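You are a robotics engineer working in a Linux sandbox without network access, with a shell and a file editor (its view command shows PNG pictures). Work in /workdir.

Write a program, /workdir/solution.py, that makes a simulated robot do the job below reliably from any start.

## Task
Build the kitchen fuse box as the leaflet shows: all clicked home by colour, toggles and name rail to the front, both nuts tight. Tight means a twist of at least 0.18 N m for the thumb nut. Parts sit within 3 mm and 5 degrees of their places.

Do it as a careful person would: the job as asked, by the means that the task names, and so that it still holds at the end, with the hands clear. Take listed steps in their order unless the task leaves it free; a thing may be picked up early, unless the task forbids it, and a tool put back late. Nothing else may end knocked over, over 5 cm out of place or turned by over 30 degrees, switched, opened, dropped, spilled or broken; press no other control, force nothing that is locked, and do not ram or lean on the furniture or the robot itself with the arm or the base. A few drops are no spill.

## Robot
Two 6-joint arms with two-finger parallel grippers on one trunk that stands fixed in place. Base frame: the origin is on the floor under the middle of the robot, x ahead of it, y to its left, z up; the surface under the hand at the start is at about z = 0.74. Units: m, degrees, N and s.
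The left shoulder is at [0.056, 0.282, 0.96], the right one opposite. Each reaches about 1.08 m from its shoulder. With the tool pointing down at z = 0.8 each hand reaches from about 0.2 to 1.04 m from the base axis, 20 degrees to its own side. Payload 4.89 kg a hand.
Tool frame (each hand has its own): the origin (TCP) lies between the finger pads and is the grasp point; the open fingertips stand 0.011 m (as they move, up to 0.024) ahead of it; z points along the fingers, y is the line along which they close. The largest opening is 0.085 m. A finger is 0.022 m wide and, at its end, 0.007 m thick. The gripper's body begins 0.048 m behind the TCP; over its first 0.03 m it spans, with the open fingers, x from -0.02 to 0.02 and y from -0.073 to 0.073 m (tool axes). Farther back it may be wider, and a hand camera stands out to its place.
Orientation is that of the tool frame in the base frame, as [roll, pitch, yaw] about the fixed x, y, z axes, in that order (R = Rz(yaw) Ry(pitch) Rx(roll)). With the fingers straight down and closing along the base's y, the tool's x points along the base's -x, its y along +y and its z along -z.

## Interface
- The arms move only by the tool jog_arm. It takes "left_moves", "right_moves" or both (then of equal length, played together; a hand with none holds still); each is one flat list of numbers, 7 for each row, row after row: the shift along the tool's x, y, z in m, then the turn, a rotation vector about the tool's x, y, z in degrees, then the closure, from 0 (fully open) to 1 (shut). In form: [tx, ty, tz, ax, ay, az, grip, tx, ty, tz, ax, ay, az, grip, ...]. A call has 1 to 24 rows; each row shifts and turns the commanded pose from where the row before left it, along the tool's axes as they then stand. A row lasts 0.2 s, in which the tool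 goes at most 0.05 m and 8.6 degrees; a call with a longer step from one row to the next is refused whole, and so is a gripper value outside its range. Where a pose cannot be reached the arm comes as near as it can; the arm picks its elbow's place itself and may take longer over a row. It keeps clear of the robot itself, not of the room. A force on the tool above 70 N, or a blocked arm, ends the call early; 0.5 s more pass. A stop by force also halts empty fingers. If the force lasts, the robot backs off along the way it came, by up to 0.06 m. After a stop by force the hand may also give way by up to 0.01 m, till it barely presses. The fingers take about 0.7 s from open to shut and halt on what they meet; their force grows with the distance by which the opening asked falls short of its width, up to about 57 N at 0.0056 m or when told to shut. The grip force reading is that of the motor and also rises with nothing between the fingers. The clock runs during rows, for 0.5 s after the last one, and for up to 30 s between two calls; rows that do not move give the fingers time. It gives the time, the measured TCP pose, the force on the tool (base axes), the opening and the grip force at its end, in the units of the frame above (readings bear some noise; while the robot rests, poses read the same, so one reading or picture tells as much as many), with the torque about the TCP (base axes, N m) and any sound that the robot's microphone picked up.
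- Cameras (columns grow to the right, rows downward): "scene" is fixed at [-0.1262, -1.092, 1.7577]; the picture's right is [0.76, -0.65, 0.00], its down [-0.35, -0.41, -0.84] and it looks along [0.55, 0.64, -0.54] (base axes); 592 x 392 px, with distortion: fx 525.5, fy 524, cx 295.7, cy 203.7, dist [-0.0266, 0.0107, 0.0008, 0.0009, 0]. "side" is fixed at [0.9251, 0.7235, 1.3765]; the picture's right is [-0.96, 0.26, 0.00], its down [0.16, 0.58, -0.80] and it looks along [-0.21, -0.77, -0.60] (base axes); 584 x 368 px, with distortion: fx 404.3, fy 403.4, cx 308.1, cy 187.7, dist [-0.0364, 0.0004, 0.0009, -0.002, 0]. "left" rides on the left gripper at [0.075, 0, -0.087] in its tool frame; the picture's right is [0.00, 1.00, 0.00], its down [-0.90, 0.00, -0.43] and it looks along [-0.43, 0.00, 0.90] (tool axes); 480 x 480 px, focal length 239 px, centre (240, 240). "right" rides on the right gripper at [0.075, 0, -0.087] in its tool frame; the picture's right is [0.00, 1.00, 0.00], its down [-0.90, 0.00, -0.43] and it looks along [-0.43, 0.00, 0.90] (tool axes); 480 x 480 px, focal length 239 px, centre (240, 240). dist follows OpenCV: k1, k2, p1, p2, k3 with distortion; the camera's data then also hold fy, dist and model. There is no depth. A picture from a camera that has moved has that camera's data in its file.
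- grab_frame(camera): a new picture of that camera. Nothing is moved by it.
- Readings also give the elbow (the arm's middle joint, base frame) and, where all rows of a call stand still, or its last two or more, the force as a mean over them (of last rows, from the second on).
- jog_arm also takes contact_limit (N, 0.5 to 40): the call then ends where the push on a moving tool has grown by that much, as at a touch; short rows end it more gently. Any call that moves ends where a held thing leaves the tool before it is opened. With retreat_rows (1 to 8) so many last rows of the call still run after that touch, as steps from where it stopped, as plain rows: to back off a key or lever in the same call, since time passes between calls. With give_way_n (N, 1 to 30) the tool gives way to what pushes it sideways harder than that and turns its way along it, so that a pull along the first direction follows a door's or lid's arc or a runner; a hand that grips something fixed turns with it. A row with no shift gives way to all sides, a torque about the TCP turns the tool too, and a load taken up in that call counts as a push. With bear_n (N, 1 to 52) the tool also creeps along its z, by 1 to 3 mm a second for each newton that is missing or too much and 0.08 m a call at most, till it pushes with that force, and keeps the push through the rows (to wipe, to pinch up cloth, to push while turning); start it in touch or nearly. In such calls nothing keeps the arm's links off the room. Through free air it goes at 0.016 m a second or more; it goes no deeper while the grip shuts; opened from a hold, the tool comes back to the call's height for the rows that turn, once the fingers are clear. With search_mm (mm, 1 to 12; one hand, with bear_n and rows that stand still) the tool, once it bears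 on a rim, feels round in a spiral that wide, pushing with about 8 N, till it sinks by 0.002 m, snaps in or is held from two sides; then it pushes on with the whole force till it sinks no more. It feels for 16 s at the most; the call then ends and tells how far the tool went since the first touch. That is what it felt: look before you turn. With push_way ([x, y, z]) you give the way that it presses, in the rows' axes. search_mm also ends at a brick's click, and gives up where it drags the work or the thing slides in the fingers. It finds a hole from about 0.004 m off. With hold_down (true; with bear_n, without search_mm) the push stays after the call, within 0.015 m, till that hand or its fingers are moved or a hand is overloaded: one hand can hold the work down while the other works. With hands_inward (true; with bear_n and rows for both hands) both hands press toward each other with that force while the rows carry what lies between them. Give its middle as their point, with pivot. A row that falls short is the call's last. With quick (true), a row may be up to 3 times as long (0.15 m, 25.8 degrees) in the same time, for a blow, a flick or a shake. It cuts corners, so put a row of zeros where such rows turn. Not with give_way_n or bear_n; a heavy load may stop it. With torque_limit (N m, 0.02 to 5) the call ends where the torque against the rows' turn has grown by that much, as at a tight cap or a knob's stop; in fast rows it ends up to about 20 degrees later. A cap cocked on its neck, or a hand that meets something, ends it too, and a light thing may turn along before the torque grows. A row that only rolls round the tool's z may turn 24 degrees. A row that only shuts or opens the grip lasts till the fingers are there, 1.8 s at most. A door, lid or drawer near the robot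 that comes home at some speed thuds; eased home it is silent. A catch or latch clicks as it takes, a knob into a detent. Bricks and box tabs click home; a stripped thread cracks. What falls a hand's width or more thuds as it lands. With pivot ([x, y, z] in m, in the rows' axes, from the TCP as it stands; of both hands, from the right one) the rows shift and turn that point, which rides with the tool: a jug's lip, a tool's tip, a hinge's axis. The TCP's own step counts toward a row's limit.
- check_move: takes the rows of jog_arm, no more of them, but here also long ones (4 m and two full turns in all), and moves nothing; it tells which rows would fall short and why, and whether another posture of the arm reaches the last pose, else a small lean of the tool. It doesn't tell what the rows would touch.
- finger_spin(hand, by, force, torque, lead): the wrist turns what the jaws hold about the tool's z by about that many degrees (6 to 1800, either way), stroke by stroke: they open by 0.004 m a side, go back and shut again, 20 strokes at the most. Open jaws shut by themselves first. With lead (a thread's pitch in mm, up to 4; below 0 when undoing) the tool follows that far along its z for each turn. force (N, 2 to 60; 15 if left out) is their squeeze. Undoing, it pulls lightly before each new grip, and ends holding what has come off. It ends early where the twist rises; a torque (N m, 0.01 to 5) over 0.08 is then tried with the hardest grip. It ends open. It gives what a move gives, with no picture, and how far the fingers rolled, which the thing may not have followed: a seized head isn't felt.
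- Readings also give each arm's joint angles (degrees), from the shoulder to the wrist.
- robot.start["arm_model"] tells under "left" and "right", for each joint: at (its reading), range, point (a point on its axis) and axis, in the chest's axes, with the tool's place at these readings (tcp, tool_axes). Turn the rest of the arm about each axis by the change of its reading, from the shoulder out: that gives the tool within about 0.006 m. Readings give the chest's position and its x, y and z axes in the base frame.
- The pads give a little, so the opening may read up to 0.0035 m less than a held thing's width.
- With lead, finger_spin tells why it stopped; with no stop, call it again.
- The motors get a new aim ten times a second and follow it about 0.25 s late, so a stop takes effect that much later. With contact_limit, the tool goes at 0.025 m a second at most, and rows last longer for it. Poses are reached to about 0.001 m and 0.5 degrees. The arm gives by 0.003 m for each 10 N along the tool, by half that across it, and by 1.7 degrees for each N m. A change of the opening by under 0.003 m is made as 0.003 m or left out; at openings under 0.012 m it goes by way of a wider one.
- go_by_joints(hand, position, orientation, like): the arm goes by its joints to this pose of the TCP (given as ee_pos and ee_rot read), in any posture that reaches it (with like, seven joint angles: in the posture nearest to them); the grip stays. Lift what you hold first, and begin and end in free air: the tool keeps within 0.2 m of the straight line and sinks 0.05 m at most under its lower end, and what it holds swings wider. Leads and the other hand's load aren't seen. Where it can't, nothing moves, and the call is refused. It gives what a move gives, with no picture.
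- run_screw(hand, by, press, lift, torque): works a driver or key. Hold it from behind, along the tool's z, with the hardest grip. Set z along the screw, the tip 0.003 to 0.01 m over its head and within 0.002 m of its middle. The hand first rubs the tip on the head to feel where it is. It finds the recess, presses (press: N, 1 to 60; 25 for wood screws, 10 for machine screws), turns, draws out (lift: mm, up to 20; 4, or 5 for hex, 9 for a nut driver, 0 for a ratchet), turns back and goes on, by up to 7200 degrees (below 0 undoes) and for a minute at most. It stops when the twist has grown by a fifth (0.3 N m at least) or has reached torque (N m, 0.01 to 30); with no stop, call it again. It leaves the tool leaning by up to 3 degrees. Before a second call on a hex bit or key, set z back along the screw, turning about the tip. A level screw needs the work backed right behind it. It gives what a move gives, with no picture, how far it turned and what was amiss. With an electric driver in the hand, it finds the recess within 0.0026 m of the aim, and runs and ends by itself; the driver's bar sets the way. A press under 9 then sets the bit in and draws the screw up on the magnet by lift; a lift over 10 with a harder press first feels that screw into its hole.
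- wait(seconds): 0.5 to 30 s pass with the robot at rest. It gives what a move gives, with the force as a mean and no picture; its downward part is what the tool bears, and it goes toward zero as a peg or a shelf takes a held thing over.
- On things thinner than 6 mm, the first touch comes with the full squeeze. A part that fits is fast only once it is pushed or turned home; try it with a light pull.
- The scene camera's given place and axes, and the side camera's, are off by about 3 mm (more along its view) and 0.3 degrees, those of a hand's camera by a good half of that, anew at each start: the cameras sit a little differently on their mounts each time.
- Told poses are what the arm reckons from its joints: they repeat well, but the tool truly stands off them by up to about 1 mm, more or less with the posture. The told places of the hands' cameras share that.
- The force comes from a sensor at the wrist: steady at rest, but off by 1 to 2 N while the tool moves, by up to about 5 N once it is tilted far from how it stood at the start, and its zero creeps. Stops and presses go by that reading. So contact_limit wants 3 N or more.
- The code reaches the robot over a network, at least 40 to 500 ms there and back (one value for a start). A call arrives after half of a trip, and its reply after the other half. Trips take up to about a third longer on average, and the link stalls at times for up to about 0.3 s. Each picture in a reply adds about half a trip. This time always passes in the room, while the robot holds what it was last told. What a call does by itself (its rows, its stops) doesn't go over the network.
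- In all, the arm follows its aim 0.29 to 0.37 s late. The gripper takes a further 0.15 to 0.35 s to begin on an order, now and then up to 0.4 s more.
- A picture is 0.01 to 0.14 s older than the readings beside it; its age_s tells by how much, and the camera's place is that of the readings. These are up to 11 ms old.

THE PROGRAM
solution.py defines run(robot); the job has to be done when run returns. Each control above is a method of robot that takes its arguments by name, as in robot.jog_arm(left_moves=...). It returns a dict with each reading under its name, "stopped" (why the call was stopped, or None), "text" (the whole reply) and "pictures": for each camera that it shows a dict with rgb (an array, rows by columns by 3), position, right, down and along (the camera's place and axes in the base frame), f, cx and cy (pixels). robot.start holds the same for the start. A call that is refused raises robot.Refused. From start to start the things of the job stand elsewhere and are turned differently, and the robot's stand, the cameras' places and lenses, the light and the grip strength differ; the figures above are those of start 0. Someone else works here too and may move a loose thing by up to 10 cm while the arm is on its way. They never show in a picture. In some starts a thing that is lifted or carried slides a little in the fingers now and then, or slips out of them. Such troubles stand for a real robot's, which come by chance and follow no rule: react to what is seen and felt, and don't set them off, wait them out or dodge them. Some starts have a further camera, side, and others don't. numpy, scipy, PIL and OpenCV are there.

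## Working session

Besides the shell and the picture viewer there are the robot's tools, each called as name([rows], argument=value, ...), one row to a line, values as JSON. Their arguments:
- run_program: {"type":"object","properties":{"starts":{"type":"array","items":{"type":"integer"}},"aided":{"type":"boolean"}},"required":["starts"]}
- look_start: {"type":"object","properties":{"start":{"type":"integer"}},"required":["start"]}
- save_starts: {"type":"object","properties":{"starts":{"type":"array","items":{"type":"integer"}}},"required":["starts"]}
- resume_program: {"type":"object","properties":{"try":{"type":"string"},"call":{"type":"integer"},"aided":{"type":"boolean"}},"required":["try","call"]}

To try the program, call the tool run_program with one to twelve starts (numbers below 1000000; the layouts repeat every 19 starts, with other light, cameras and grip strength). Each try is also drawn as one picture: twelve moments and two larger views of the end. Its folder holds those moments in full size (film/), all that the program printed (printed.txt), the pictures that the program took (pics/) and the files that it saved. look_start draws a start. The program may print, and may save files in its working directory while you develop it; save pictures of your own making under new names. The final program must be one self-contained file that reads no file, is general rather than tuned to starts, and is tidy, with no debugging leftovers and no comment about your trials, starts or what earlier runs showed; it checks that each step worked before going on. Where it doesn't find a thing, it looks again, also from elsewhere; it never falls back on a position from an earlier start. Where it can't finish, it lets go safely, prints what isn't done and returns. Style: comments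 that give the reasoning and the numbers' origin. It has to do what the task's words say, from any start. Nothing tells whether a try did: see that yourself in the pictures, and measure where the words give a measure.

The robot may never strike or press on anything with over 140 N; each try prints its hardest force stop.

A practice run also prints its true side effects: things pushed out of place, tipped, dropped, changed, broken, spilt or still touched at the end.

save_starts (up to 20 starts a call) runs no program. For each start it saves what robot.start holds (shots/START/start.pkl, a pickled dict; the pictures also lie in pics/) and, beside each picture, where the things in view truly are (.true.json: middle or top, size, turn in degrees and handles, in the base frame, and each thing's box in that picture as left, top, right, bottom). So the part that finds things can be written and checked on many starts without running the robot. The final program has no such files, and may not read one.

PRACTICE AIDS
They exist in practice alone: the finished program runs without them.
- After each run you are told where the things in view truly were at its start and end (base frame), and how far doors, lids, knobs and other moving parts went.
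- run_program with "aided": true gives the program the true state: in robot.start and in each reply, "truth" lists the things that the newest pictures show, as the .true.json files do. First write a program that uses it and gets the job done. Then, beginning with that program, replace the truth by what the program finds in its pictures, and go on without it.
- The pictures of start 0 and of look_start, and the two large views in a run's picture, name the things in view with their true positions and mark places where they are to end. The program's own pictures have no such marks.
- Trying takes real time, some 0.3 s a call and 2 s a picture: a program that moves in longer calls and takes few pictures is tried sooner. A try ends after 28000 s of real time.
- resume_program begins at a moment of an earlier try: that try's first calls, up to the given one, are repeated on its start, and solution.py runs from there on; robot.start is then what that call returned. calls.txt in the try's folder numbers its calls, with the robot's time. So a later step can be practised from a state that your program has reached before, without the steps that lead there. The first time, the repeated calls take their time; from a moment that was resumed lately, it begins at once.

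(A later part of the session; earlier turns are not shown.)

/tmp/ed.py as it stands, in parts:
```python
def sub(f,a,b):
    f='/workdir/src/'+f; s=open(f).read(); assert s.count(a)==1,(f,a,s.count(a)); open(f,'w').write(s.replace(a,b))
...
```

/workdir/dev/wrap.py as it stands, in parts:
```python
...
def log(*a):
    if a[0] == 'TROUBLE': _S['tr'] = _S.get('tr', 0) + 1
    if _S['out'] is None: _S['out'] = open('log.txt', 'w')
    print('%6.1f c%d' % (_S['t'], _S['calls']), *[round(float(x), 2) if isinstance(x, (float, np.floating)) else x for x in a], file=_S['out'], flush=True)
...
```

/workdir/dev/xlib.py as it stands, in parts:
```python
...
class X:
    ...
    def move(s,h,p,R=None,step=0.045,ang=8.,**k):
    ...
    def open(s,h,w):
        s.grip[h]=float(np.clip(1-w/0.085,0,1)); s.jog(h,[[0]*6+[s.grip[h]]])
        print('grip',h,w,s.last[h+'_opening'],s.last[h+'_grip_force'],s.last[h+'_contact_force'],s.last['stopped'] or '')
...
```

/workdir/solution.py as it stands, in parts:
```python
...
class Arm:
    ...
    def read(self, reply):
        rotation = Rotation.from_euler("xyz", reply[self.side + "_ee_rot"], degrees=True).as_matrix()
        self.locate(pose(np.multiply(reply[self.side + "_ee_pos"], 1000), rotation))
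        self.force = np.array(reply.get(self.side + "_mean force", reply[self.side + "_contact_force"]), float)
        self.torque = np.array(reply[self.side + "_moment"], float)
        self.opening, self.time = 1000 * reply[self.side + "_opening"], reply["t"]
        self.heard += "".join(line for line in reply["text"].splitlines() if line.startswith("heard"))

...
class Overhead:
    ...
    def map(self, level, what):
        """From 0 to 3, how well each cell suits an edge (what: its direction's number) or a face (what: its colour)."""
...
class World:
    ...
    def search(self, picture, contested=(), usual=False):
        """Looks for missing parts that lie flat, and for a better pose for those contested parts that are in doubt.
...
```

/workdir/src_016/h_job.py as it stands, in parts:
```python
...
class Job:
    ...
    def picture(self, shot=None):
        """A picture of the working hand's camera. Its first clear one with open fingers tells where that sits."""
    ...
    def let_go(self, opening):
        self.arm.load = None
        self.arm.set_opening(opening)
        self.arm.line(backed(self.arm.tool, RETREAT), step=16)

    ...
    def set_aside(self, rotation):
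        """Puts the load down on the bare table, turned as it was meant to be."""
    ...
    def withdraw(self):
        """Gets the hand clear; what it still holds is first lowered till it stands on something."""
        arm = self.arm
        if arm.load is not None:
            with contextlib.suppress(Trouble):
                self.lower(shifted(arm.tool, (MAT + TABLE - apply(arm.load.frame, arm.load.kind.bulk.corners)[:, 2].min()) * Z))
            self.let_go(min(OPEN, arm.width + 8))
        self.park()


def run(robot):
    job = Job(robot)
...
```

View /workdir/tmp/v.png

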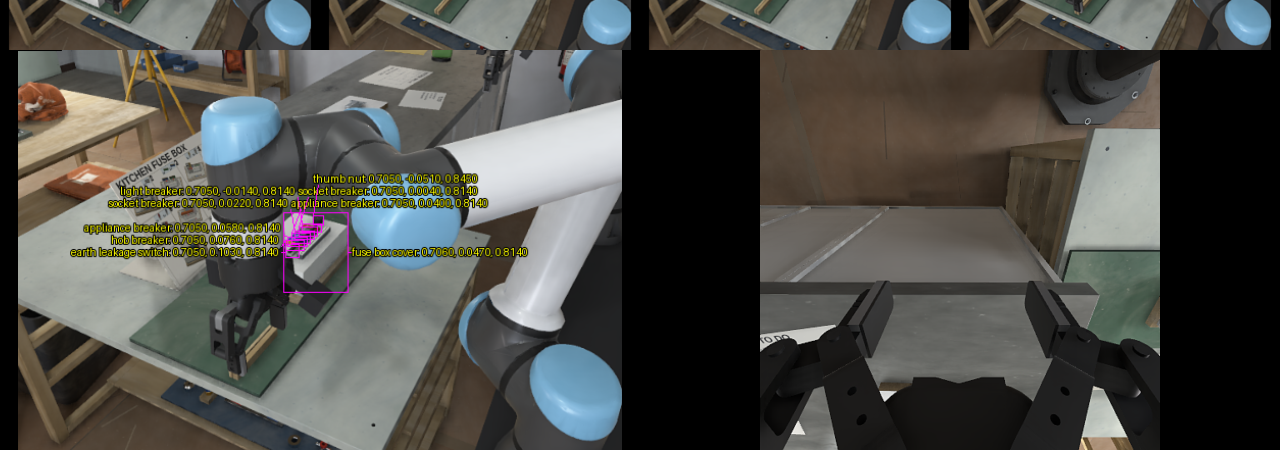

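```bash
cd /workdir && cat src/a_geom.py; sed -n 1,250p src/e_vision.py
```

```text
import collections
import contextlib
import dataclasses
import functools
import itertools

import cv2
import numpy as np
from scipy import sparse
from scipy.sparse.csgraph import dijkstra
from scipy.spatial import ConvexHull
from scipy.spatial.transform import Rotation

# Lengths are mm and angles degrees throughout; only the robot's own calls are in m. A pose is a 4 x 4 matrix.
X, Y, Z = np.eye(3)


# ---------------------------------------------------------------------------------------------------- poses

def turn(vector):
    """The rotation matrix of a rotation vector in degrees."""
    return cv2.Rodrigues(np.radians(np.asarray(vector, float)))[0]


def turn_of(rotation):
    """The rotation vector, in degrees, of a rotation matrix."""
    return np.degrees(Rotation.from_matrix(rotation[:3, :3]).as_rotvec())


def pose(place=(0, 0, 0), rotation=None):
    result = np.eye(4)
    result[:3, 3] = place
    if rotation is not None:
        result[:3, :3] = rotation
    return result


def inverse(frame):
    return pose(-frame[:3, :3].T @ frame[:3, 3], frame[:3, :3].T)


def apply(frame, points):
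    return np.asarray(points, float) @ frame[:3, :3].T + frame[:3, 3]


def shifted(frame, by):
    return pose(frame[:3, 3] + by, frame[:3, :3])


def turned(frame, vector, about):
    """The frame turned by a rotation vector (world axes) about a point."""
    rotation = turn(vector)
    return pose(about + rotation @ (frame[:3, 3] - about), rotation @ frame[:3, :3])


def apart(a, b):
    """The distance and the angle between two poses."""
    cosine = (np.trace(a[:3, :3].T @ b[:3, :3]) - 1) / 2
    return np.linalg.norm(a[:3, 3] - b[:3, 3]), np.degrees(np.arccos(np.clip(cosine, -1, 1)))


def unit(vector):
    return np.asarray(vector, float) / (np.linalg.norm(vector, axis=-1, keepdims=True) + 1e-12)


# ---------------------------------------------------------------------------------------------------- shapes

def box(xs, ys, zs, colour):
    return np.array(list(itertools.product(xs, ys, zs)), float), colour


def prism(xs, outline, colour):
    """A convex outline in y and z, drawn out along x."""
    return np.array([(x, y, z) for x in xs for y, z in outline], float), colour


def cylinder(x, y, radius, zs, colour, sides=20):
    angles = (np.arange(sides) + 0.5) * 2 * np.pi / sides
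    return np.array([(x + radius * np.cos(a), y + radius * np.sin(a), z) for z in zs for a in angles]), colour


def both(span):
    """A span and its mirror image."""
    return [tuple(span), (-span[1], -span[0])]


class Shape:
    """A rigid thing as a union of coloured convex solids, with what ray casting and edge fitting need of it."""

    def __init__(self, solids, spacing=3.0):
        planes, self.first, edges = [], [], []
        self.first_corner = np.cumsum([0] + [len(corners) for corners, _ in solids[:-1]])
        for (corners, _), offset in zip(solids, self.first_corner):
            hull = ConvexHull(corners)
            self.first.append(sum(map(len, planes)))
            planes.append(hull.equations[np.unique(hull.equations.round(4) + 0.0, axis=0, return_index=True)[1]])
            for i, (triangle, neighbours) in enumerate(zip(hull.simplices, hull.neighbors)):
                for k, j in enumerate(neighbours):
                    if i < j and hull.equations[i, :3] @ hull.equations[j, :3] < 0.9999:
                        edges.append(np.delete(triangle, k) + offset)
        self.solid_of = np.repeat(np.arange(len(solids)), [len(p) for p in planes])
        self.normals, self.offsets = np.vstack(planes)[:, :3], np.vstack(planes)[:, 3]
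        self.colours = np.array([COLOURS[colour] for _, colour in solids], float)
        self.names = np.array([colour for _, colour in solids])
        self.corners = np.vstack([corners for corners, _ in solids])
        self.low, self.high = self.corners.min(0), self.corners.max(0)
        self.middle, self.radius = (self.low + self.high) / 2, np.linalg.norm(self.high - self.low) / 2
        # Points along the edges, without those that lie buried in another solid or come twice.
        ends, shares = [], []
        for a, b in edges:
            count = int(np.linalg.norm(self.corners[b] - self.corners[a]) / spacing + 0.4)
            ends += [(a, b)] * count
            shares += list((np.arange(count) + 0.5) / max(count, 1))
        ends, shares = np.array(ends), np.array(shares)[:, None]
        points = self.corners[ends[:, 0]] * (1 - shares) + self.corners[ends[:, 1]] * shares
        keep = np.unique(points.round(1) + 0.0, axis=0, return_index=True)[1]
        keep = np.sort(keep[self.distance(points[keep]) > -0.05])
        self.ends, self.shares, self.edge_points = ends[keep], shares[keep], points[keep]
        self.edge_ways = unit(self.corners[self.ends[:, 1]] - self.corners[self.ends[:, 0]])

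    def distance(self, points):
        """How far the points are outside (never overrated); below zero inside."""
        return np.maximum.reduceat(points @ self.normals.T + self.offsets, self.first, axis=1).min(1)

    def cast(self, origin, ways):
        """For rays from one origin: how far each goes to its first hit (inf for none) and which face that is."""
        slope = ways @ self.normals.T
        slope[np.abs(slope) < 1e-9] = 1e-9
        reach = -(self.normals @ origin + self.offsets) / slope
        entries = np.where(slope < 0, reach, -np.inf)
        enter = np.maximum.reduceat(entries, self.first, axis=1)
        leave = np.minimum.reduceat(np.where(slope > 0, reach, np.inf), self.first, axis=1)
        enter[(enter > leave) | (enter < 0)] = np.inf
        solid = enter.argmin(1)
        return enter.min(1), np.where(self.solid_of == solid[:, None], entries, -np.inf).argmax(1)


# ---------------------------------------------------------------------------------------------------- seeing
# Things are found in two stages: templates of their view from above are run over the picture, then each good
# match is fitted by its edges and judged by how well its edges and colours agree with the picture.

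SEEN, SURE = 0.45, 0.62  # scores from which a part counts as found, and as needing no better explanation


def tint(rgb):
    """Log brightness and two log colour ratios, which do not change with the amount of light."""
    log = np.log(np.maximum(rgb, 0) + 8)
    return np.stack([log.mean(-1), log[..., 0] - log[..., 1], log[..., 2] - log[..., 1]], -1)


def likeness(seen, expected):
    """From 0 to 1, how like an expected tint a seen one is. Shade and glare change hue least and brightness most."""
    size = np.linalg.norm(expected[..., 1:], axis=-1)
    way, change = unit(expected[..., 1:] + 1e-6), seen - expected
    along = (change[..., 1] * way[..., 0] + change[..., 2] * way[..., 1]) / (0.11 + 0.3 * size)
    across = (change[..., 1] * way[..., 1] - change[..., 2] * way[..., 0]) / (0.11 + 0.1 * size)
    return np.exp(-0.5 * (along ** 2 + across ** 2 + (change[..., 0] / 0.42) ** 2))


def trace(scene, origin, ways):
    """For rays into a scene of (shape, pose): the distance, colour and normal at the first hit, and whose it is."""
    depth, owner = np.full(len(ways), 1e5), np.full(len(ways), -1)
    colour, normal = np.tile(np.array(COLOURS["table"], float), (len(ways), 1)), np.zeros((len(ways), 3))
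    for i, (shape, frame) in enumerate(scene):
        start, local = apply(inverse(frame), origin), ways @ frame[:3, :3]
        middle = shape.middle - start
        near = np.flatnonzero(middle @ middle - (local @ middle) ** 2 < shape.radius ** 2)
        if len(near):
            reach, face = shape.cast(start, local[near])
            first = reach < depth[near]
            near, face = near[first], face[first]
            depth[near], owner[near] = reach[first], i
            colour[near], normal[near] = shape.colours[shape.solid_of[face]], shape.normals[face] @ frame[:3, :3].T
    return depth, colour, normal, owner


def shaded(colour, normal):
    """The light comes from above: upright faces show about three quarters as bright."""
    return colour * (0.75 + 0.25 * np.maximum(normal[:, 2:], 0))


class Picture:
    """A hand camera's picture, evened out for light, with the camera's pose and the part that the hand leaves free."""

    def __init__(self, shot, mount, opening):
        axes = Rotation.from_matrix(np.stack([shot["right"], shot["down"], shot["along"]], 1)).as_matrix()
        self.tool = pose(np.multiply(shot["position"], 1000), axes) @ inverse(CAMERA)
        self.camera = self.tool @ mount
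        self.eye = self.camera[:3, 3]
        self.focal, self.centre = shot["f"], np.array([shot["cx"], shot["cy"]]) - 0.5
        self.free = np.ones(shot["rgb"].shape[:2], np.uint8)
        for corners, _ in hand_solids(opening)[:9]:
            cv2.fillConvexPoly(self.free, cv2.convexHull(self.project(apply(self.tool, corners)).astype(np.int32)), 0)
        self.free = cv2.erode(self.free, np.ones((5, 5), np.uint8), borderValue=0)
        # Table, plate, cover and paper are all light grey, and some of them fill a part of every picture.
        rgb = shot["rgb"].astype(np.float32)
        samples = cv2.blur(rgb, (3, 3))[::4, ::4][self.free[::4, ::4] > 0]
        tints = tint(samples)
        pale = np.linalg.norm(tints[:, 1:], axis=1) < 0.3
        pale &= tints[:, 0] > np.percentile(tints[:, 0], 95) - 0.5
        self.rgb = rgb * (np.float32((176, 180, 178)) / np.median(samples[pale] if pale.any() else samples, axis=0))
        self.smooth = cv2.GaussianBlur(self.rgb, (0, 0), 0.8)

    def project(self, points):
        local = apply(inverse(self.camera), points)
        return self.focal * local[:, :2] / np.maximum(local[:, 2:], 5) + self.centre

    def rays(self, pixels):
        return unit(np.c_[(pixels - self.centre) / self.focal, np.ones(len(pixels))]) @ self.camera[:3, :3].T

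    def shows(self, pixels):
        column, row = np.clip(np.round(pixels), 0, np.subtract(self.free.shape[::-1], 1)).astype(int).T
        return self.free[row, column] > 0

    @staticmethod
    def sample(image, pixels):
        pixels = pixels.astype(np.float32)
        return cv2.remap(image, pixels[..., 0], pixels[..., 1], cv2.INTER_CUBIC, borderMode=cv2.BORDER_REPLICATE)

    def crossings(self, points, ways):
        """For points on edges: their pixels, the edges' normals in the picture, and pixels per mm across the edge."""
        pixels = self.project(points)
        along = unit(self.project(points + 0.5 * ways) - pixels)
        normals = np.c_[-along[:, 1], along[:, 0]]
        gain = np.stack([dot(self.project(points + 0.1 * axis) - pixels, normals) for axis in np.eye(3)], 1) / 0.1
        return pixels, normals, gain

    def steps(self, pixels, normals, contrast, reach):
        """Looks across each edge for steps in colour: where they are, to a fraction of a pixel, and how clear (1 is plain).

        Where a strong contrast is expected, only steps that go the expected way count.
        """
        offsets = np.arange(-reach - 1.5, reach + 1.6, 0.5)
        along = normals[:, ::-1] * (1, -1)
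        line = pixels[:, None] + offsets[:, None] * normals[:, None]
        colours = sum(self.sample(self.rgb, line + side * along[:, None]) for side in (-1.5, -0.5, 0.5, 1.5)) / 4
        change = colours[:, 4:] - colours[:, :-4] + colours[:, 3:-1] - colours[:, 1:-3]
        strong = np.linalg.norm(contrast, axis=1, keepdims=True) > 0.45
        slope = np.where(strong, dot(change, unit(contrast)[:, None]), np.linalg.norm(change, axis=2))
        before, peak, after = slope[:, :-2], slope[:, 1:-1], slope[:, 2:]
        place = offsets[3:-3] + 0.25 * np.clip((before - after) / np.minimum(before - 2 * peak + after, -1e-6), -1, 1)
        level = colours[:, 3:-3].mean(2) + 25
        return place, np.where((peak >= before) & (peak > after), np.maximum(peak / level - 0.07, 0) / 0.3, 0)


def most_met(clearness, effects, reach):
    """Of several trial moves, given by how far each shifts every edge, how well each lands the edges on steps."""
    met = cv2.dilate(clearness.astype(np.float32), np.ones((1, 5)))
    index = np.clip(np.round(2 * (effects + reach)), 0, met.shape[1] - 1).astype(int)
    return met[np.arange(len(met))[:, None], index].mean(0)


def find_mount(shot):
    """The camera's place on the hand, from the light strips on the sides of the open fingers; the nominal one if unclear.

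    Each strip lies between a dark pad and a dark finger, so its long edges show on any background. Its rear end
    and the pad's tip show in most lights. A mark is a point, the way of its edge and the way to the lighter side.
    """
    inner, outer, rear = 43.75, 48.85, -26.5
    marks = [((11, side * y, z), Z, side * np.sign(47 - y) * Y) for side in (-1, 1) for y in (inner, outer) for z in range(-24, -6, 2)]
    marks += [((11, side * y, rear), Y, Z) for side in (-1, 1) for y in np.linspace(inner + 1.5, outer - 1.5, 9)]
    marks += [((x, side * OPEN / 2, 11), X, Z) for side in (-1, 1) for x in np.linspace(-6, 6, 9)]
    points, ways, inward = np.array(marks, float).transpose(1, 0, 2)
    picture, mount = Picture(shot, CAMERA, OPEN), CAMERA
    for reach in (16, 2):
        picture.camera = picture.tool @ mount
        pixels, normals, gain = picture.crossings(apply(picture.tool, points), ways @ picture.tool[:3, :3].T)
        gain = gain @ picture.tool[:3, :3]
        place, clearness = picture.steps(pixels, normals, np.sign(dot(gain, inward))[:, None] * np.ones(3), reach)
        trials = np.array(list(itertools.product(np.linspace(-0.3, 0.3, 21) * reach, repeat=3)))
        shift = trials[most_met(np.tanh(clearness / 2), -gain @ trials.T, reach).argmax()] * (reach > 2)
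        for tolerance in (2, 1, 0.5):
            trust = np.tanh(clearness) / (1 + ((place + (gain @ shift)[:, None]) / tolerance) ** 2) ** 2
            misses, weights = place[np.arange(len(place)), trust.argmax(1)], np.sqrt(trust.max(1))
            shift = np.linalg.lstsq(-gain * weights[:, None], misses * weights, rcond=None)[0]
        mount = shifted(mount, shift)
    return mount if weights[:36].mean() > 0.6 and weights[36:].mean() > 0.4 else CAMERA


def outline(picture, shape, frame, scene):
    """The edge points of a shape that should show in the picture, with the contrast expected across each.

    Those are left out that lie close to another edge, be it the shape's own or one that would be there without it.
    """
    points, ways = apply(frame, shape.edge_points), shape.edge_ways @ frame[:3, :3].T
    distance = np.linalg.norm(points - picture.eye, axis=1)
    chosen = np.flatnonzero(picture.shows(picture.project(points)) & (np.abs(dot(ways, points - picture.eye)) < 0.93 * distance))
    chosen = chosen[::len(chosen) // 700 + 1]
    pixels, normals, _ = picture.crossings(points[chosen], ways[chosen])
    sides = picture.rays(np.vstack([pixels + offset * normals for offset in (-0.25, 0.25, -1.5, 1.5)]))
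    depth, colour, normal, _ = trace([(shape, frame)] + scene, picture.eye, sides)
    depth, colour = depth.reshape(4, -1), np.log(shaded(colour, normal) + 8).reshape(4, -1, 3)
    normal = normal.reshape(4, -1, 3)
    contrast = colour[1] - colour[0]
    real = (np.abs(contrast).max(1) > 0.02) | (dot(normal[0], normal[1]) < 0.85) | (np.abs(depth[0] - depth[1]) > 4)
    alone = (np.abs(colour[2:] - colour[:2]).max((0, 2)) < np.maximum(0.1, 0.4 * np.abs(contrast).max(1)))
    keep = np.flatnonzero((np.abs(depth[:2].min(0) - distance[chosen]) < 0.012 * distance[chosen]) & real & alone)
    if len(keep):
        sides = picture.rays(np.vstack([pixels[keep] + offset * normals[keep] for offset in (-3, 3)]))
        behind = np.log(trace(scene, picture.eye, sides)[1] + 8).reshape(2, -1, 3)
        keep = keep[dot(behind[1] - behind[0], contrast[keep]) <= 0.5 * dot(contrast[keep], contrast[keep]) + 0.02]
    return chosen[keep], contrast[keep]


def evidence(picture, shape, frame, chosen, contrast, span, axes):
    """For chosen edge points: the steps near each, how each point shifts as the shape moves, and what it is worth.

    The last result is where each point's step lies if the whole shape has shifted in the picture so as to meet most.
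    """
    points, middle = apply(frame, shape.edge_points[chosen]), apply(frame, shape.middle)
    pixels, normals, gain = picture.crossings(points, shape.edge_ways[chosen] @ frame[:3, :3].T)
    place, clearness = picture.steps(pixels, normals, contrast, span)
    clearness = np.tanh(clearness) * np.clip(np.linalg.norm(contrast, axis=1, keepdims=True) / 0.6, 0.3, 1)
    effect = np.c_[gain @ axes, np.radians(np.cross(points - middle, gain) @ axes)]
    # A point is good to about 0.5 pixels, and all points of one edge share an error of about 0.3.
    _, edge, lengths = np.unique(shape.ends[chosen] @ (1, 10000), return_inverse=True, return_counts=True)
    worth = 1 / (0.5 ** 2 + lengths[edge] * 0.3 ** 2)
    shifts = np.array(list(itertools.product(np.arange(-span, span + 0.1), repeat=2)))
    votes = most_met(clearness * worth[:, None], normals @ shifts.T, span) * (1 - 0.08 * (shifts ** 2).sum(1) / span ** 2)
    return place, clearness, effect, worth, normals @ shifts[votes.argmax()]


def fit(pictures, shape, frame, scene, spread, reach=5, axes=np.eye(3)):
    """Moves a shape till its edges lie on those in the pictures.

    spread: how far the given pose may be off, along and about the axes. reach: the same in pixels.
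    """
    moved = np.zeros(6)
    for stage, span in enumerate((reach, 3, 2)):
        if stage < 2:
            outlines = [(picture, *outline(picture, shape, frame, scene)) for picture in pictures]
        found = [evidence(picture, shape, frame, chosen, contrast, span, axes) for picture, chosen, contrast in outlines if len(chosen) >= 12]
        if not found:
            break
        place, clearness, effect, worth, shift = map(np.concatenate, zip(*found))
        expected, each = shift * (stage == 0), np.arange(len(place))  # the shift keeps parallel edges from being mixed up
        for tolerance in ((2.5, 2, 1.5, 1), (1.5, 1, 0.7), (0.7, 0.5))[stage]:
            trust = clearness / (1 + ((place - expected[:, None]) / tolerance) ** 2) ** 2
            best = trust.argmax(1)
            weights = trust[each, best] * worth
            change = np.linalg.solve(effect.T * weights @ effect + np.diag(np.power(spread, -2.0)),
                                     effect.T @ (weights * place[each, best]) - moved / np.square(spread))
            expected = effect @ change
        moved += change
        frame = shifted(turned(frame, axes @ change[3:], apply(frame, shape.middle)), axes @ change[:3])
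    return frame


def agreement(picture, kind, frame, scene):
    """How well a picture bears out a pose, from 0 to 1, and which share of the part it shows."""
    shape = kind.shape
    corners = picture.project(apply(frame, shape.corners))
    low, high = np.maximum(corners.min(0), -200), np.minimum(corners.max(0), 700)
    chosen, contrast = outline(picture, shape, frame, scene)
    if len(chosen) < 12:
        return 0.0, 0.0
    grid = np.stack(np.meshgrid(*np.linspace(low, high, 34).T), -1).reshape(-1, 2)
    depth, colour, normal, owner = trace([(kind.plain, frame)], picture.eye, picture.rays(grid))
    own = np.flatnonzero(owner == 0)
    seen = own[picture.shows(grid[own]) & (trace(scene, picture.eye, picture.rays(grid[own]))[0] > depth[own] - 1)]
    if len(seen) < 12:
        return 0.0, 0.0
    # Each material has its say, so that a toggle or a brass strip on the wrong side tells.
    alike = likeness(tint(picture.sample(picture.smooth, grid[seen][None])[0]), tint(shaded(colour[seen], normal[seen])))
    _, material, counts = np.unique(colour[seen] @ (1, 1e3, 1e6), return_inverse=True, return_counts=True)
    colours = np.exp(np.average(np.log(0.01 + np.bincount(material, alike) / counts), weights=np.sqrt(counts)))
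    pixels, normals, _ = picture.crossings(apply(frame, shape.edge_points[chosen]), shape.edge_ways[chosen] @ frame[:3, :3].T)
    place, clearness = picture.steps(pixels, normals, contrast, 2)
    edges = np.average((np.minimum(1, 2 * clearness) * np.exp(-0.5 * (place / 0.8) ** 2)).max(1),
                       weights=np.clip(np.linalg.norm(contrast, axis=1) / 0.6, 0.15, 1))
    return edges * np.sqrt(colours), len(seen) / len(own)


Sighting = collections.namedtuple("Sighting", "score share frame")


def judged(pictures, kind, frame, scene):
    """A pose with its agreement in some pictures; each counts by the share of the part that it shows."""
    scores, shares = np.array([agreement(picture, kind, frame, scene) for picture in pictures]).T
    return Sighting(scores @ shares / max(shares.sum(), 1e-9), shares.mean(), frame)


def fitted(pictures, kind, frame, scene, *limits):
    return judged(pictures, kind, fit(pictures, kind.shape, frame, scene, *limits), scene)
```

```bash
cd /workdir && sed -n 251,500p src/e_vision.py
```

```text
def nudged(picture, kind, frame, scene):
    """A pose shifted to suit one picture, by the millimetre or two by which views from different postures disagree."""
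    return fitted([picture], kind, frame, scene, (1.5, 1.5, 0.7, 0.1, 0.1, 0.3), 5)


CELL, LEVEL, WAYS = 2.5, 5.0, 12  # the template search's steps: mm across, mm up, and edge directions per half turn


def spread_out(points, count):
    """The indices of that many points, each as far as can be from those before it."""
    chosen, distance = [], np.full(len(points), np.inf)
    for _ in range(count):
        chosen.append(distance.argmax())
        distance = np.minimum(distance, np.linalg.norm(points - points[chosen[-1]], axis=1))
    return np.array(chosen)


@functools.lru_cache(maxsize=None)
def template(kind, stance):
    """What shows of a part from straight above: 40 edge points with their headings, and 40 coloured points."""
    frame, eye = kind.stances[stance], 1e4 * Z
    scene = [(kind.plain, frame)]
    points, ways = apply(frame, kind.plain.edge_points), kind.plain.edge_ways @ frame[:3, :3].T
    sides = [trace(scene, eye, unit(points + s * np.cross(Z, ways) - eye)) for s in (-1.2, 1.2)]
    heights = [np.where(owner == 0, eye[2] - depth, -5) for depth, _, _, owner in sides]
    differ = (np.abs(sides[0][1] - sides[1][1]).max(1) > 35) | (np.minimum(*heights) < 0)
    edges = np.flatnonzero(differ & (np.abs(np.maximum(*heights) - points[:, 2]) < 3) & (np.abs(ways[:, 2]) < 0.8))
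    edges = edges[spread_out(points[edges], 40)]
    grid = np.random.default_rng(0).uniform(points.min(0), points.max(0), (1200, 3)) * (1, 1, 0)
    depth, colour, _, owner = trace(scene, eye, unit(grid - eye))
    grid, colour = (eye + unit(grid - eye) * depth[:, None])[owner == 0], colour[owner == 0]
    materials, material, counts = np.unique(colour, axis=0, return_inverse=True, return_counts=True)
    # Strong colours and small patches get more than their share, as they tell most.
    shares = np.sqrt(counts) * (0.5 + np.linalg.norm(tint(materials)[:, 1:], axis=1))
    faces = [(point, tuple(materials[i])) for i, count in enumerate(np.floor(40 * shares / shares.sum()).astype(int)) if count
             for point in grid[material == i][spread_out(grid[material == i][:3 * count], count)]]
    return points[edges], np.degrees(np.arctan2(ways[edges, 1], ways[edges, 0])), faces


def explained(picture, scene):
    """Which of a picture's pixels have the colour that the known scene gives them, and which lie at one of its edges."""
    size = picture.free.shape[::-1]
    pixels = np.stack(np.meshgrid(*(np.arange(1, n, 3) for n in size)), -1)
    _, colour, normal, owner = trace(scene, picture.eye, picture.rays(pixels.reshape(-1, 2)))
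    expected = tint(shaded(colour, normal)).reshape(*pixels.shape[:2], 3).astype(np.float32)
    same = (likeness(tint(picture.smooth[1::3, 1::3]), expected) > 0.4) & (owner >= 0).reshape(pixels.shape[:2])
    edge = cv2.morphologyEx(expected, cv2.MORPH_GRADIENT, np.ones((3, 3))).max(2) > 0.1
    return [cv2.resize(mask.astype(np.float32), size) for mask in (same, edge)]


class Overhead:
    """A picture as seen from straight above, level by level, between two corners in x and y.

    What the known scene explains does not speak for a new part, or matches on the box would crowd out all others.
    """

    def __init__(self, picture, low, high, scene):
        self.picture, self.low = picture, np.array(low[:2])
        self.size = tuple(int(n) for n in np.subtract(high[:2], low[:2]) // CELL + 1)
        blur = max(0.5, 0.4 * CELL * picture.focal / abs(picture.eye[2] - MAT))
        self.sources = tint(cv2.GaussianBlur(picture.rgb, (0, 0), blur)), np.dstack([picture.free, *explained(picture, scene)])
        self.layers, self.maps = {}, {}

    def layer(self, level):
        """At one height: the tints, what is hidden or explained, and the edges' strength and doubled direction."""
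        if level not in self.layers:
            picture = self.picture
            corner = np.array([*self.low, MAT + level * LEVEL])
            to_camera = picture.camera[:3, :3].T @ np.stack([CELL * X, CELL * Y, corner - picture.eye], 1)
            lens = np.array([[picture.focal, 0, picture.centre[0]], [0, picture.focal, picture.centre[1]], [0, 0, 1]])
            tints, masks = (cv2.warpPerspective(source, lens @ to_camera, self.size, flags=cv2.INTER_LINEAR | cv2.WARP_INVERSE_MAP) for source in self.sources)
            ahead = np.add.outer(to_camera[2, 1] * np.arange(self.size[1]), to_camera[2, 0] * np.arange(self.size[0])) + to_camera[2, 2] > 0
            hidden = cv2.erode(masks[..., 0] * ahead, np.ones((3, 3))) < 0.99
            dx, dy = (cv2.Sobel(tints, cv2.CV_32F, *order, scale=0.25) for order in ((1, 0), (0, 1)))
            power = dot(dx, dx) + dot(dy, dy) + 1e-6
            strength = np.minimum(np.tanh(power / 0.02), 1 - 0.65 * masks[..., 2])
            self.layers[level] = tints, hidden, 1 - 0.65 * masks[..., 1], strength, (dot(dy, dy) - dot(dx, dx)) / power, -2 * dot(dx, dy) / power
        return self.layers[level]

    def map(self, level, what):
        """From 0 to 3, how well each cell suits an edge (what: its direction's number) or a face (what: its colour)."""
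        if (level, what) not in self.maps:
            tints, hidden, novelty, strength, cosine, sine = self.layer(level)
            if isinstance(what, tuple):
                suits = np.minimum(likeness(tints, tint(np.float32(what))), novelty)
            else:
                along = np.maximum(np.float32(np.cos(2 * np.pi * what / WAYS)) * cosine + np.float32(np.sin(2 * np.pi * what / WAYS)) * sine, 0)
                suits = cv2.dilate(strength * along ** 2, cv2.getStructuringElement(cv2.MORPH_CROSS, (3, 3)))
            suits = (3.49 * suits + 0.3).astype(np.uint8)
            suits[hidden] = 1
            self.maps[level, what] = np.pad(suits, 70)
        return self.maps[level, what]

    def matches(self, kind, stance, count, floor=0):
        """The poses at which a part in one stance, that high over the mat, matches best, each with its score from 0 to 1."""
        points, headings, faces = template(kind, stance)
        points = np.vstack([points] + [point for point, _ in faces])
        levels = np.round((points[:, 2] + floor) / LEVEL).astype(int).tolist()
        step = min(12, np.degrees(2.4 * CELL / np.linalg.norm(points[:, :2], axis=1).max()))
        yaws = [0] if kind.round and not stance else np.arange(0, 360, step)
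        width, height = self.size
        best, best_yaw = np.zeros((height, width), np.uint8), np.zeros((height, width), np.uint8)
        for i, yaw in enumerate(yaws):
            cells = (np.round(points @ turn(yaw * Z).T / CELL).astype(int) + 70).tolist()
            whats = (np.round((headings + yaw) * WAYS / 180).astype(int) % WAYS).tolist() + [colour for _, colour in faces]
            total = np.zeros_like(best)
            for (x, y, _), level, what in zip(cells, levels, whats):
                total += self.map(level, what)[y:y + height, x:x + width]
            best_yaw[total > best] = i
            np.maximum(best, total, out=best)
        found = []
        for _ in range(count):
            y, x = np.unravel_index(best.argmax(), best.shape)
            place = (*(self.low + CELL * np.array([x, y])), MAT + floor)
            found.append((best[y, x] / 3 / len(points), pose(place, turn(yaws[best_yaw[y, x]] * Z)) @ kind.stances[stance]))
            cv2.circle(best, (int(x), int(y)), int(0.35 * kind.shape.radius / CELL) + 3, 0, -1)
        return found


def ground_under(points, scene):
    """The height of the highest thing under (or over) each point. Things that lean do not count: they overhang."""
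    above = points.mean(0) + 1e4 * Z
    ways = unit(points - above)
    return above[2] + ways[:, 2] * trace([item for item in scene if np.abs(item[1][2, :3]).max() > 0.999], above, ways)[0]


def hangs(frame, scene):
    """Whether an upright busbar has something under its flange to hang by, as in its slotted rest."""
    return ground_under(apply(frame, BUSBAR.bulk.edge_points), scene).max() > MAT + 15


def rested(picture, kind, frame, scene):
    """A pose moved along the line of sight, which keeps its look, till it stands on what is under it.

    The part's rim is left out, as it may seem to overlap a neighbour.
    """
    for _ in range(3):
        middle, points = apply(frame, kind.centre), apply(frame, kind.bulk.edge_points)
        if kind is BUSBAR and frame[2, 2] > 0.97 and hangs(frame, scene):
            points = apply(frame, list(itertools.product(range(-60, 61, 20), (-9, 0), [8])))
        points[:, :2] += (middle - points)[:, :2] * np.minimum(1, 3.5 / (np.linalg.norm((middle - points)[:, :2], axis=1, keepdims=True) + 1e-9))
        rise = np.clip(np.percentile(ground_under(points, scene) - points[:, 2], 98), -40, 90)
        frame = shifted(frame, (middle - picture.eye) * rise / (middle - picture.eye)[2])
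    return frame


def steady(kind, frame, scene):
    """Whether a part could stay in a flat pose: it tips unless there is ground round its centre."""
    if kind is BUSBAR and frame[2, 2] > 0.97:
        return hangs(frame, scene)
    ring = apply(frame, kind.centre) + 6 * np.array([X, Y, -X, -Y])
    return ground_under(ring, scene).min() > apply(frame, kind.bulk.corners)[:, 2].min() - 3


def lookalikes(kind, frame):
    """A pose, and those turned by half a turn that have the same outline but differ in a toggle, rail or strip."""
    middle, frames = apply(frame, kind.shape.middle), [frame]
    for axis in (frame[:3, 2], Z):
        other = turned(frame, 180 * axis, middle)
        if all(apart(known @ twin, other)[1] > 40 for known in frames for twin in kind.twins):
            frames.append(other)
    return frames


def best_of(sightings):
    return max(sightings, key=lambda sighting: sighting.score)


def levelled(kind, frame):
    """The nearest pose in which the part could lie on a level top."""
    ups = [twin[:3, :3].T @ rest[2, :3] for rest in kind.rests for twin in kind.twins]
    up = frame[:3, :3] @ max(ups, key=lambda up: up @ frame[2, :3])
    return turned(frame, np.degrees(np.arccos(min(1, up[2]))) * unit(np.cross(up, Z)), apply(frame, kind.centre))


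def lies_flat(kind, frame):
    return apart(frame, levelled(kind, frame))[1] < 1


def fit_lying(pictures, kind, frame, scene, reach=5):
    """Fits a part that lies flat and about as posed, either way round.

    One picture tells little about distance and tilt, so these are taken from what the part lies on.
    """
    def either_way(start):
        return [fitted(pictures, kind, other, scene, spread, reach) for other in lookalikes(kind, start) if other is start or lies_flat(kind, other)]

    spread = (8, 8, 0.3, 0.2, 0.2, 0.01 if kind.round and abs(frame[2, 2]) > 0.9 else 8)
    start = rested(pictures[0], kind, levelled(kind, frame), scene)
    result = best_of(either_way(start))
    if result.score < SURE:  # it may have locked on to the wrong one of two parallel edges
        again = rested(pictures[0], kind, fit(pictures, kind.shape, start, scene, spread, 2 * reach), scene)
        result = best_of([result] + either_way(again))
    return result


def may_lean(kind, frame, scene):
    """Whether a step or a neighbour is known within 5 mm of a part, for it to lean on."""
    points = apply(frame, kind.bulk.edge_points)
    points = points + 5 * unit((points - apply(frame, kind.centre)) * (1, 1, 0))
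    above = points.mean(0) + 1e4 * Z
    return np.ptp(trace(scene, above, unit(points - above))[0]) > 3


def overspill(picture, kind, frame, scene):
    """The share of a part's outline just beyond which its strong colours still show, as they do round a wrong pose."""
    shape = kind.shape
    chosen, _ = outline(picture, shape, frame, scene)
    strong = shape.colours[np.linalg.norm(tint(shape.colours)[:, 1:], axis=1) > 0.3]
    if len(chosen) < 12 or not len(strong):
        return 0.0
    pixels, normals, _ = picture.crossings(apply(frame, shape.edge_points[chosen]), shape.edge_ways[chosen] @ frame[:3, :3].T)
    beside = np.vstack([pixels - 2.5 * normals, pixels + 2.5 * normals])
    _, colour, normal, owner = trace([(shape, frame)] + scene, picture.eye, picture.rays(beside))
    seen = tint(picture.sample(picture.smooth, beside[None])[0])
    spilt = likeness(seen[:, None], tint(0.87 * strong)).max(1) > likeness(seen, tint(shaded(colour, normal))) + 0.25
    return np.sum(spilt[owner != 0]) / max(np.sum(owner != 0), 1)


def fit_leaning(pictures, kind, frame, scene):
    """Fits a part in any pose, which takes pictures from several sides. It is taken to lie flat if that suits them too."""
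    def rescored(sighting):
        views = [nudged(picture, kind, sighting.frame, scene) for picture in pictures]
        scores = [view.score * (1 - overspill(picture, kind, view.frame, scene)) for picture, view in zip(pictures, views)]
        return sighting._replace(score=np.average(scores, weights=[view.share + 1e-9 for view in views]))

    for reach in (9, 5):
        frame = fit(pictures, kind.shape, frame, scene, (8, 8, 8, 8, 8, 8), reach)
    leaning = best_of(fitted(pictures, kind, other, scene, (3, 3, 3, 4, 4, 4), 3) for other in lookalikes(kind, frame))
    if leaning.score < 0.28:
        return leaning
    flat, leaning = rescored(fit_lying(pictures, kind, leaning.frame, scene, 3)), rescored(leaning)
    return flat if flat.score > (0.96 if may_lean(kind, leaning.frame, scene) else 0.75) * leaning.score else leaning


def fit_held(picture, kind, frame, scene):
    """Fits a part between the pads, where it can only slide down and swing. It is taken to have stayed put unless
    the picture clearly says otherwise, as one picture tells little about a move along the line of sight.
    """
    axes, stiff = picture.tool[:3, :3], np.array((1, 1, 1, 1, 0.1, 0.01) if kind.round else 1)
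    result = fitted([picture], kind, frame, scene, stiff * (0.5, 0.3, 0.5, 0.6, 1.5, 0.4), 4, axes)
    pads = apply(picture.tool, 15 * Z)
    starts = [shifted(turned(frame, swing * axes[:, 1], pads), -drop * Z) for swing in (0, -8, 8, -18, 18) for drop in (0, 5, 11)]
    others = [fitted([picture], kind, start, scene, stiff * (1.2, 0.3, 3, 0.8, 3, 0.4), 8, axes) for start in starts]
    other = best_of(other._replace(score=other.score / (1 + apart(frame, other.frame)[1] / 30)) for other in others)
    log('   held %.2f other %.2f moved' % (result[0], other[0]), axes.T @ (result[2] - frame)[:3, 3], axes.T @ (other[2] - frame)[:3, 3], axes.T @ turn_of(other[2] @ inverse(frame)))  #D
    return other if other.score > 1.15 * result.score + 0.03 else result
```

```bash
cd /workdir && grep -n "#D" src/*.py | grep -v "log(" ; cat dev/ed.py; cat > dev/final.sh <<'E'
#!/bin/bash
# clean build: all of src without the dev lines -> solution.py
cd /workdir; cat src/*.py | grep -v '#D$' > ${1:-solution.py}
E
chmod +x dev/final.sh; dev/final.sh tmp/clean.py; cat > dev/lint.py <<'E'
import ast, sys, re, builtins, collections
src=open(sys.argv[1]).read(); tree=ast.parse(src)
loads=collections.Counter(n.id for n in ast.walk(tree) if isinstance(n,ast.Name) and isinstance(n.ctx,ast.Load))
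attrs=collections.Counter(n.attr for n in ast.walk(tree) if isinstance(n,ast.Attribute) and isinstance(n.ctx,ast.Load))
defined=set(dir(builtins))
for n in ast.walk(tree):
    if isinstance(n,(ast.FunctionDef,ast.ClassDef)):
        defined.add(n.name)
        if not loads[n.name] and not attrs[n.name] and not n.name.startswith('__'): print('unused def',n.name,n.lineno)
    if isinstance(n,ast.Name) and isinstance(n.ctx,ast.Store): defined.add(n.id)
    if isinstance(n,ast.arg): defined.add(n.arg)
    if isinstance(n,ast.ExceptHandler) and n.name: defined.add(n.name)
    if isinstance(n,(ast.Import,ast.ImportFrom)):
        for a in n.names:
            nm=(a.asname or a.name).split('.')[0]; defined.add(nm)
            if not loads[nm]: print('unused import',nm)
    if isinstance(n,ast.Attribute) and isinstance(n.ctx,ast.Store) and not attrs[n.attr]: print('attr never read',n.attr,n.lineno)
for k in loads:
    if k not in defined: print('undefined',k)
for n in tree.body:
    if isinstance(n,ast.Assign):
        for t in ast.walk(n):
            if isinstance(t,ast.Name) and isinstance(t.ctx,ast.Store) and not loads[t.id]: print('unused global',t.id,t.lineno)
for f in ast.walk(tree):
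    if isinstance(f,ast.FunctionDef):
        st={n.id:n.lineno for n in ast.walk(f) if isinstance(n,ast.Name) and isinstance(n.ctx,ast.Store)}
        st.update({a.arg:a.lineno for a in ast.walk(f.args) if isinstance(a,ast.arg)})
        ld={n.id for n in ast.walk(f) if isinstance(n,ast.Name) and isinstance(n.ctx,ast.Load)}
        for k,l in st.items():
            if k not in ld and k not in('_','self'): print('unused local',f.name,k,l)
L=src.split('\n'); print(len(L),'lines; longest',max(map(len,L)),'; over 140:',sum(len(l)>140 for l in L),'; over 120:',sum(len(l)>120 for l in L))
for i,l in enumerate(L,1):
    if re.search(r'\b(log|note)\(|\.facts|#D|TODO|debug',l) and 'np.log' not in l: print('left',i,l)
    c=l.split('#',1)[1] if '#' in l else (l if '"""' in l else '')
    if re.search(r'\b(trial|run \d|start \d|starts|layout|earlier run|tries)\b',c): print('comment?',i,l.strip())
E
python dev/lint.py tmp/clean.py
```

```text
src/f_plan.py:188:                best.facts = str(skew) + ' cost %.0f tests %d/%d room %.1f %.1f zone %d' % (cost, tests, len(options), taking[a, i][0], leaving[0], grasps.zones[int(i)])  #D
src/h_job.py:52:        note(self, picture)  #D
src/h_job.py:332:        self.picture()  #D
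def sub(f,a,b):
    f='/workdir/src/'+f; s=open(f).read(); assert s.count(a)==1,(f,a,s.count(a)); open(f,'w').write(s.replace(a,b))
def between(f,a,b,new):
    f='/workdir/src/'+f; s=open(f).read(); assert s.count(a)==1,(f,a,s.count(a)); i=s.index(a); j=s.index(b,i) if b else len(s); open(f,'w').write(s[:i]+new+s[j:])Traceback (most recent call last):
  File "/workdir/dev/lint.py", line 2, in <module>
    src=open(sys.argv[1]).read(); tree=ast.parse(src)
                                       ~~~~~~~~~^^^^^
    return compile(source, filename, mode, flags,
                   _feature_version=feature_version, optimize=optimize)
  File "<unknown>", line 2075
    if arm.load is not None:
IndentationError: expected an indented block after 'except' statement on line 2074
```

```bash
cd /workdir/dev && cat > /tmp/e.py <<'E'
from ed import *
sub('h_job.py','''            try:
                if arm.load is not None:
                    self.set_aside(move.target[:3, :3])
                elif arm.opening > 3 and self.touched is not None:
                    self.let_go(min(arm.opening + 8, move.opening))
                break
            except Trouble as trouble:
                log('TROUBLE again', trouble)  #D
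''','''            with contextlib.suppress(Trouble):
                if arm.load is not None:
                    self.set_aside(move.target[:3, :3])
                elif arm.opening > 3 and self.touched is not None:
                    self.let_go(min(arm.opening + 8, move.opening))
                break
''')
sub('h_job.py',"        self.picture()  #D\n","")
E
PYTHONPATH=$PYTHONPATH:. python /tmp/e.py; cd ..; dev/final.sh tmp/clean.py; python dev/lint.py tmp/clean.py; awk 'length>125{print FILENAME":"FNR": "length}' tmp/clean.py | wc -l; awk 'length>132{print FNR": "$0}' tmp/clean.py
```

```text
unused def run 2130
attr never read names 104
attr never read torque 637
attr never read shares 118
unused local seat why 1974
unused local home part 1794
2139 lines; longest 159 ; over 140: 18 ; over 120: 92
comment? 848 """Of several trial moves, given by how far each shifts every edge, how well each lands the edges on steps."""
comment? 1577 """The leaflet's pictures, behind the board, are not parts. Only a bar starts near enough to fall off there."""
53
221:         frame = pose(rotation=turn(180 * Y if down[2] > 0.999999 else unit(axis) * np.degrees(np.arctan2(np.linalg.norm(axis), -down[2]))))
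262:     return Kind(name, device_solids(half, colour), bulk, (0, 0, 30), zones, entry=[(4, -98, 25), (4, 0, 25), (0, 0, 23)], caught=4.5)
338:     swing = np.arctan2(wrist[..., 1], wrist[..., 0]) - np.arcsin(SIDE_STEP / np.maximum(np.hypot(wrist[..., 0], wrist[..., 1]), SIDE_STEP))
356:     return in_range(joints_for(side, tools), reserves) & (tools[..., 0, 3] - TOOL_LENGTH * tools[..., 0, 2] > 270 + 30 * min(reserves, 1))
400: CAMERA_BODY = [(np.array([(x, y, z) for y in (-17, 17) for x, z in ((62, -93), (88, -79), (100, -106), (74, -123))], float), "black"),
456:             tops[within] = np.where((np.outer(top, planes[:, 2]) <= lack + 0.01).all(1), np.maximum(tops[within], top), tops[within])
569:         steps, lowest = np.unique(np.round(points[:, :2] / 5).clip(-self.RIM, self.RIM).astype(int) + self.RIM, axis=0, return_index=True)
585:         pairs = [(index[1:], index[:-1], 10), (index[:, 1:], index[:, :-1], 10), (index[1:, 1:], index[:-1, :-1], 14), (index[1:, :-1], index[:-1, 1:], 14)]
598:                 corners.append(next(j for j in range(len(chain), i, -1) if j == i + 1 or self.along(risks, np.linspace(places[i], places[j], 150)).mean()
617:         turning = [self.tools(self.cells.reshape(-1, 2)[cell], z, rotation) for z, rotation in zip(np.linspace(*ends, len(rotations)), rotations)]
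698:             if not reachable(self.side, np.array(path), 0.2).all() or any(obstacles.clearance(balls[:, :3], balls[:, 3]) < 6 for balls in links):
861:     marks = [((11, side * y, z), Z, side * np.sign(47 - y) * Y) for side in (-1, 1) for y in (inner, outer) for z in range(-24, -6, 2)]
933:         found = [evidence(picture, shape, frame, chosen, contrast, span, axes) for picture, chosen, contrast in outlines if len(chosen) >= 12]
1058:             tints, masks = (cv2.warpPerspective(source, lens @ to_camera, self.size, flags=cv2.INTER_LINEAR | cv2.WARP_INVERSE_MAP) for source in self.sources)
1059:             ahead = np.add.outer(to_camera[2, 1] * np.arange(self.size[1]), to_camera[2, 0] * np.arange(self.size[0])) + to_camera[2, 2] > 0
1064:             self.layers[level] = tints, hidden, 1 - 0.65 * masks[..., 1], strength, (dot(dy, dy) - dot(dx, dx)) / power, -2 * dot(dx, dy) / power
1074:                 along = np.maximum(np.float32(np.cos(2 * np.pi * what / WAYS)) * cosine + np.float32(np.sin(2 * np.pi * what / WAYS)) * sine, 0)
1128:         points[:, :2] += (middle - points)[:, :2] * np.minimum(1, 3.5 / (np.linalg.norm((middle - points)[:, :2], axis=1, keepdims=True) + 1e-9))
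1173:         return [fitted(pictures, kind, other, scene, spread, reach) for other in lookalikes(kind, start) if other is start or lies_flat(kind, other)]
1335:         own = min(kind.bulk.distance(apply(grasp, points)).min(), hand_shape(opening).distance(apply(inverse(grasp), kind.bulk.edge_points)).min())
1336:         open_room = min(room, 2 * own, *(obstacles.clearance(apply(backed(tool, by), points), enough=6) for by in range(0, retreat + 1, 10)))
1410:         arm, target, approach, grasp, width = arms[int(a)], targets[int(t)][0], approaches[int(i)], grasps.tools[int(i)], grasps.widths[int(i)]
1449:     near = np.linalg.norm(apply(a.frame, a.kind.shape.middle) - apply(b.frame, b.kind.shape.middle)) < a.kind.shape.radius + b.kind.shape.radius
1510:         return Obstacles([(shape, self.site) for shape in fixed] + [(p.kind.bulk, p.frame) for p in [self.box] + self.parts if p is not without])
1520:             if y + corners[:, 1].min() > -375 and all(min(separation(there, other), separation(other, there)) > 45 for other in near):
1583:         matches = [match for floor in floors for stance in stances for match in overhead.matches(kind, stance, self.needed[kind] + 2, floor)]
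1752:         pictures = [picture for picture in (self.look_at((*place, MAT + 20), distance, way) for way in SIGHTS) if picture is not None]
1791:             moves = [best_move(self.arms, self.arm, part, targets(part), world.obstacles(part), box, unrest, skew) for part in parts]
1828:             gaps = {other: separation(wanted[0], other) if wanted else 100 * (not other.pictures) for other in world.parts if other not in wanted}
1952:                 if not in_range(joints, 0.5) or room_at(world.obstacles(part), *posture(arm.side, joints), hand_points(round(arm.opening))) < 0.5:
```

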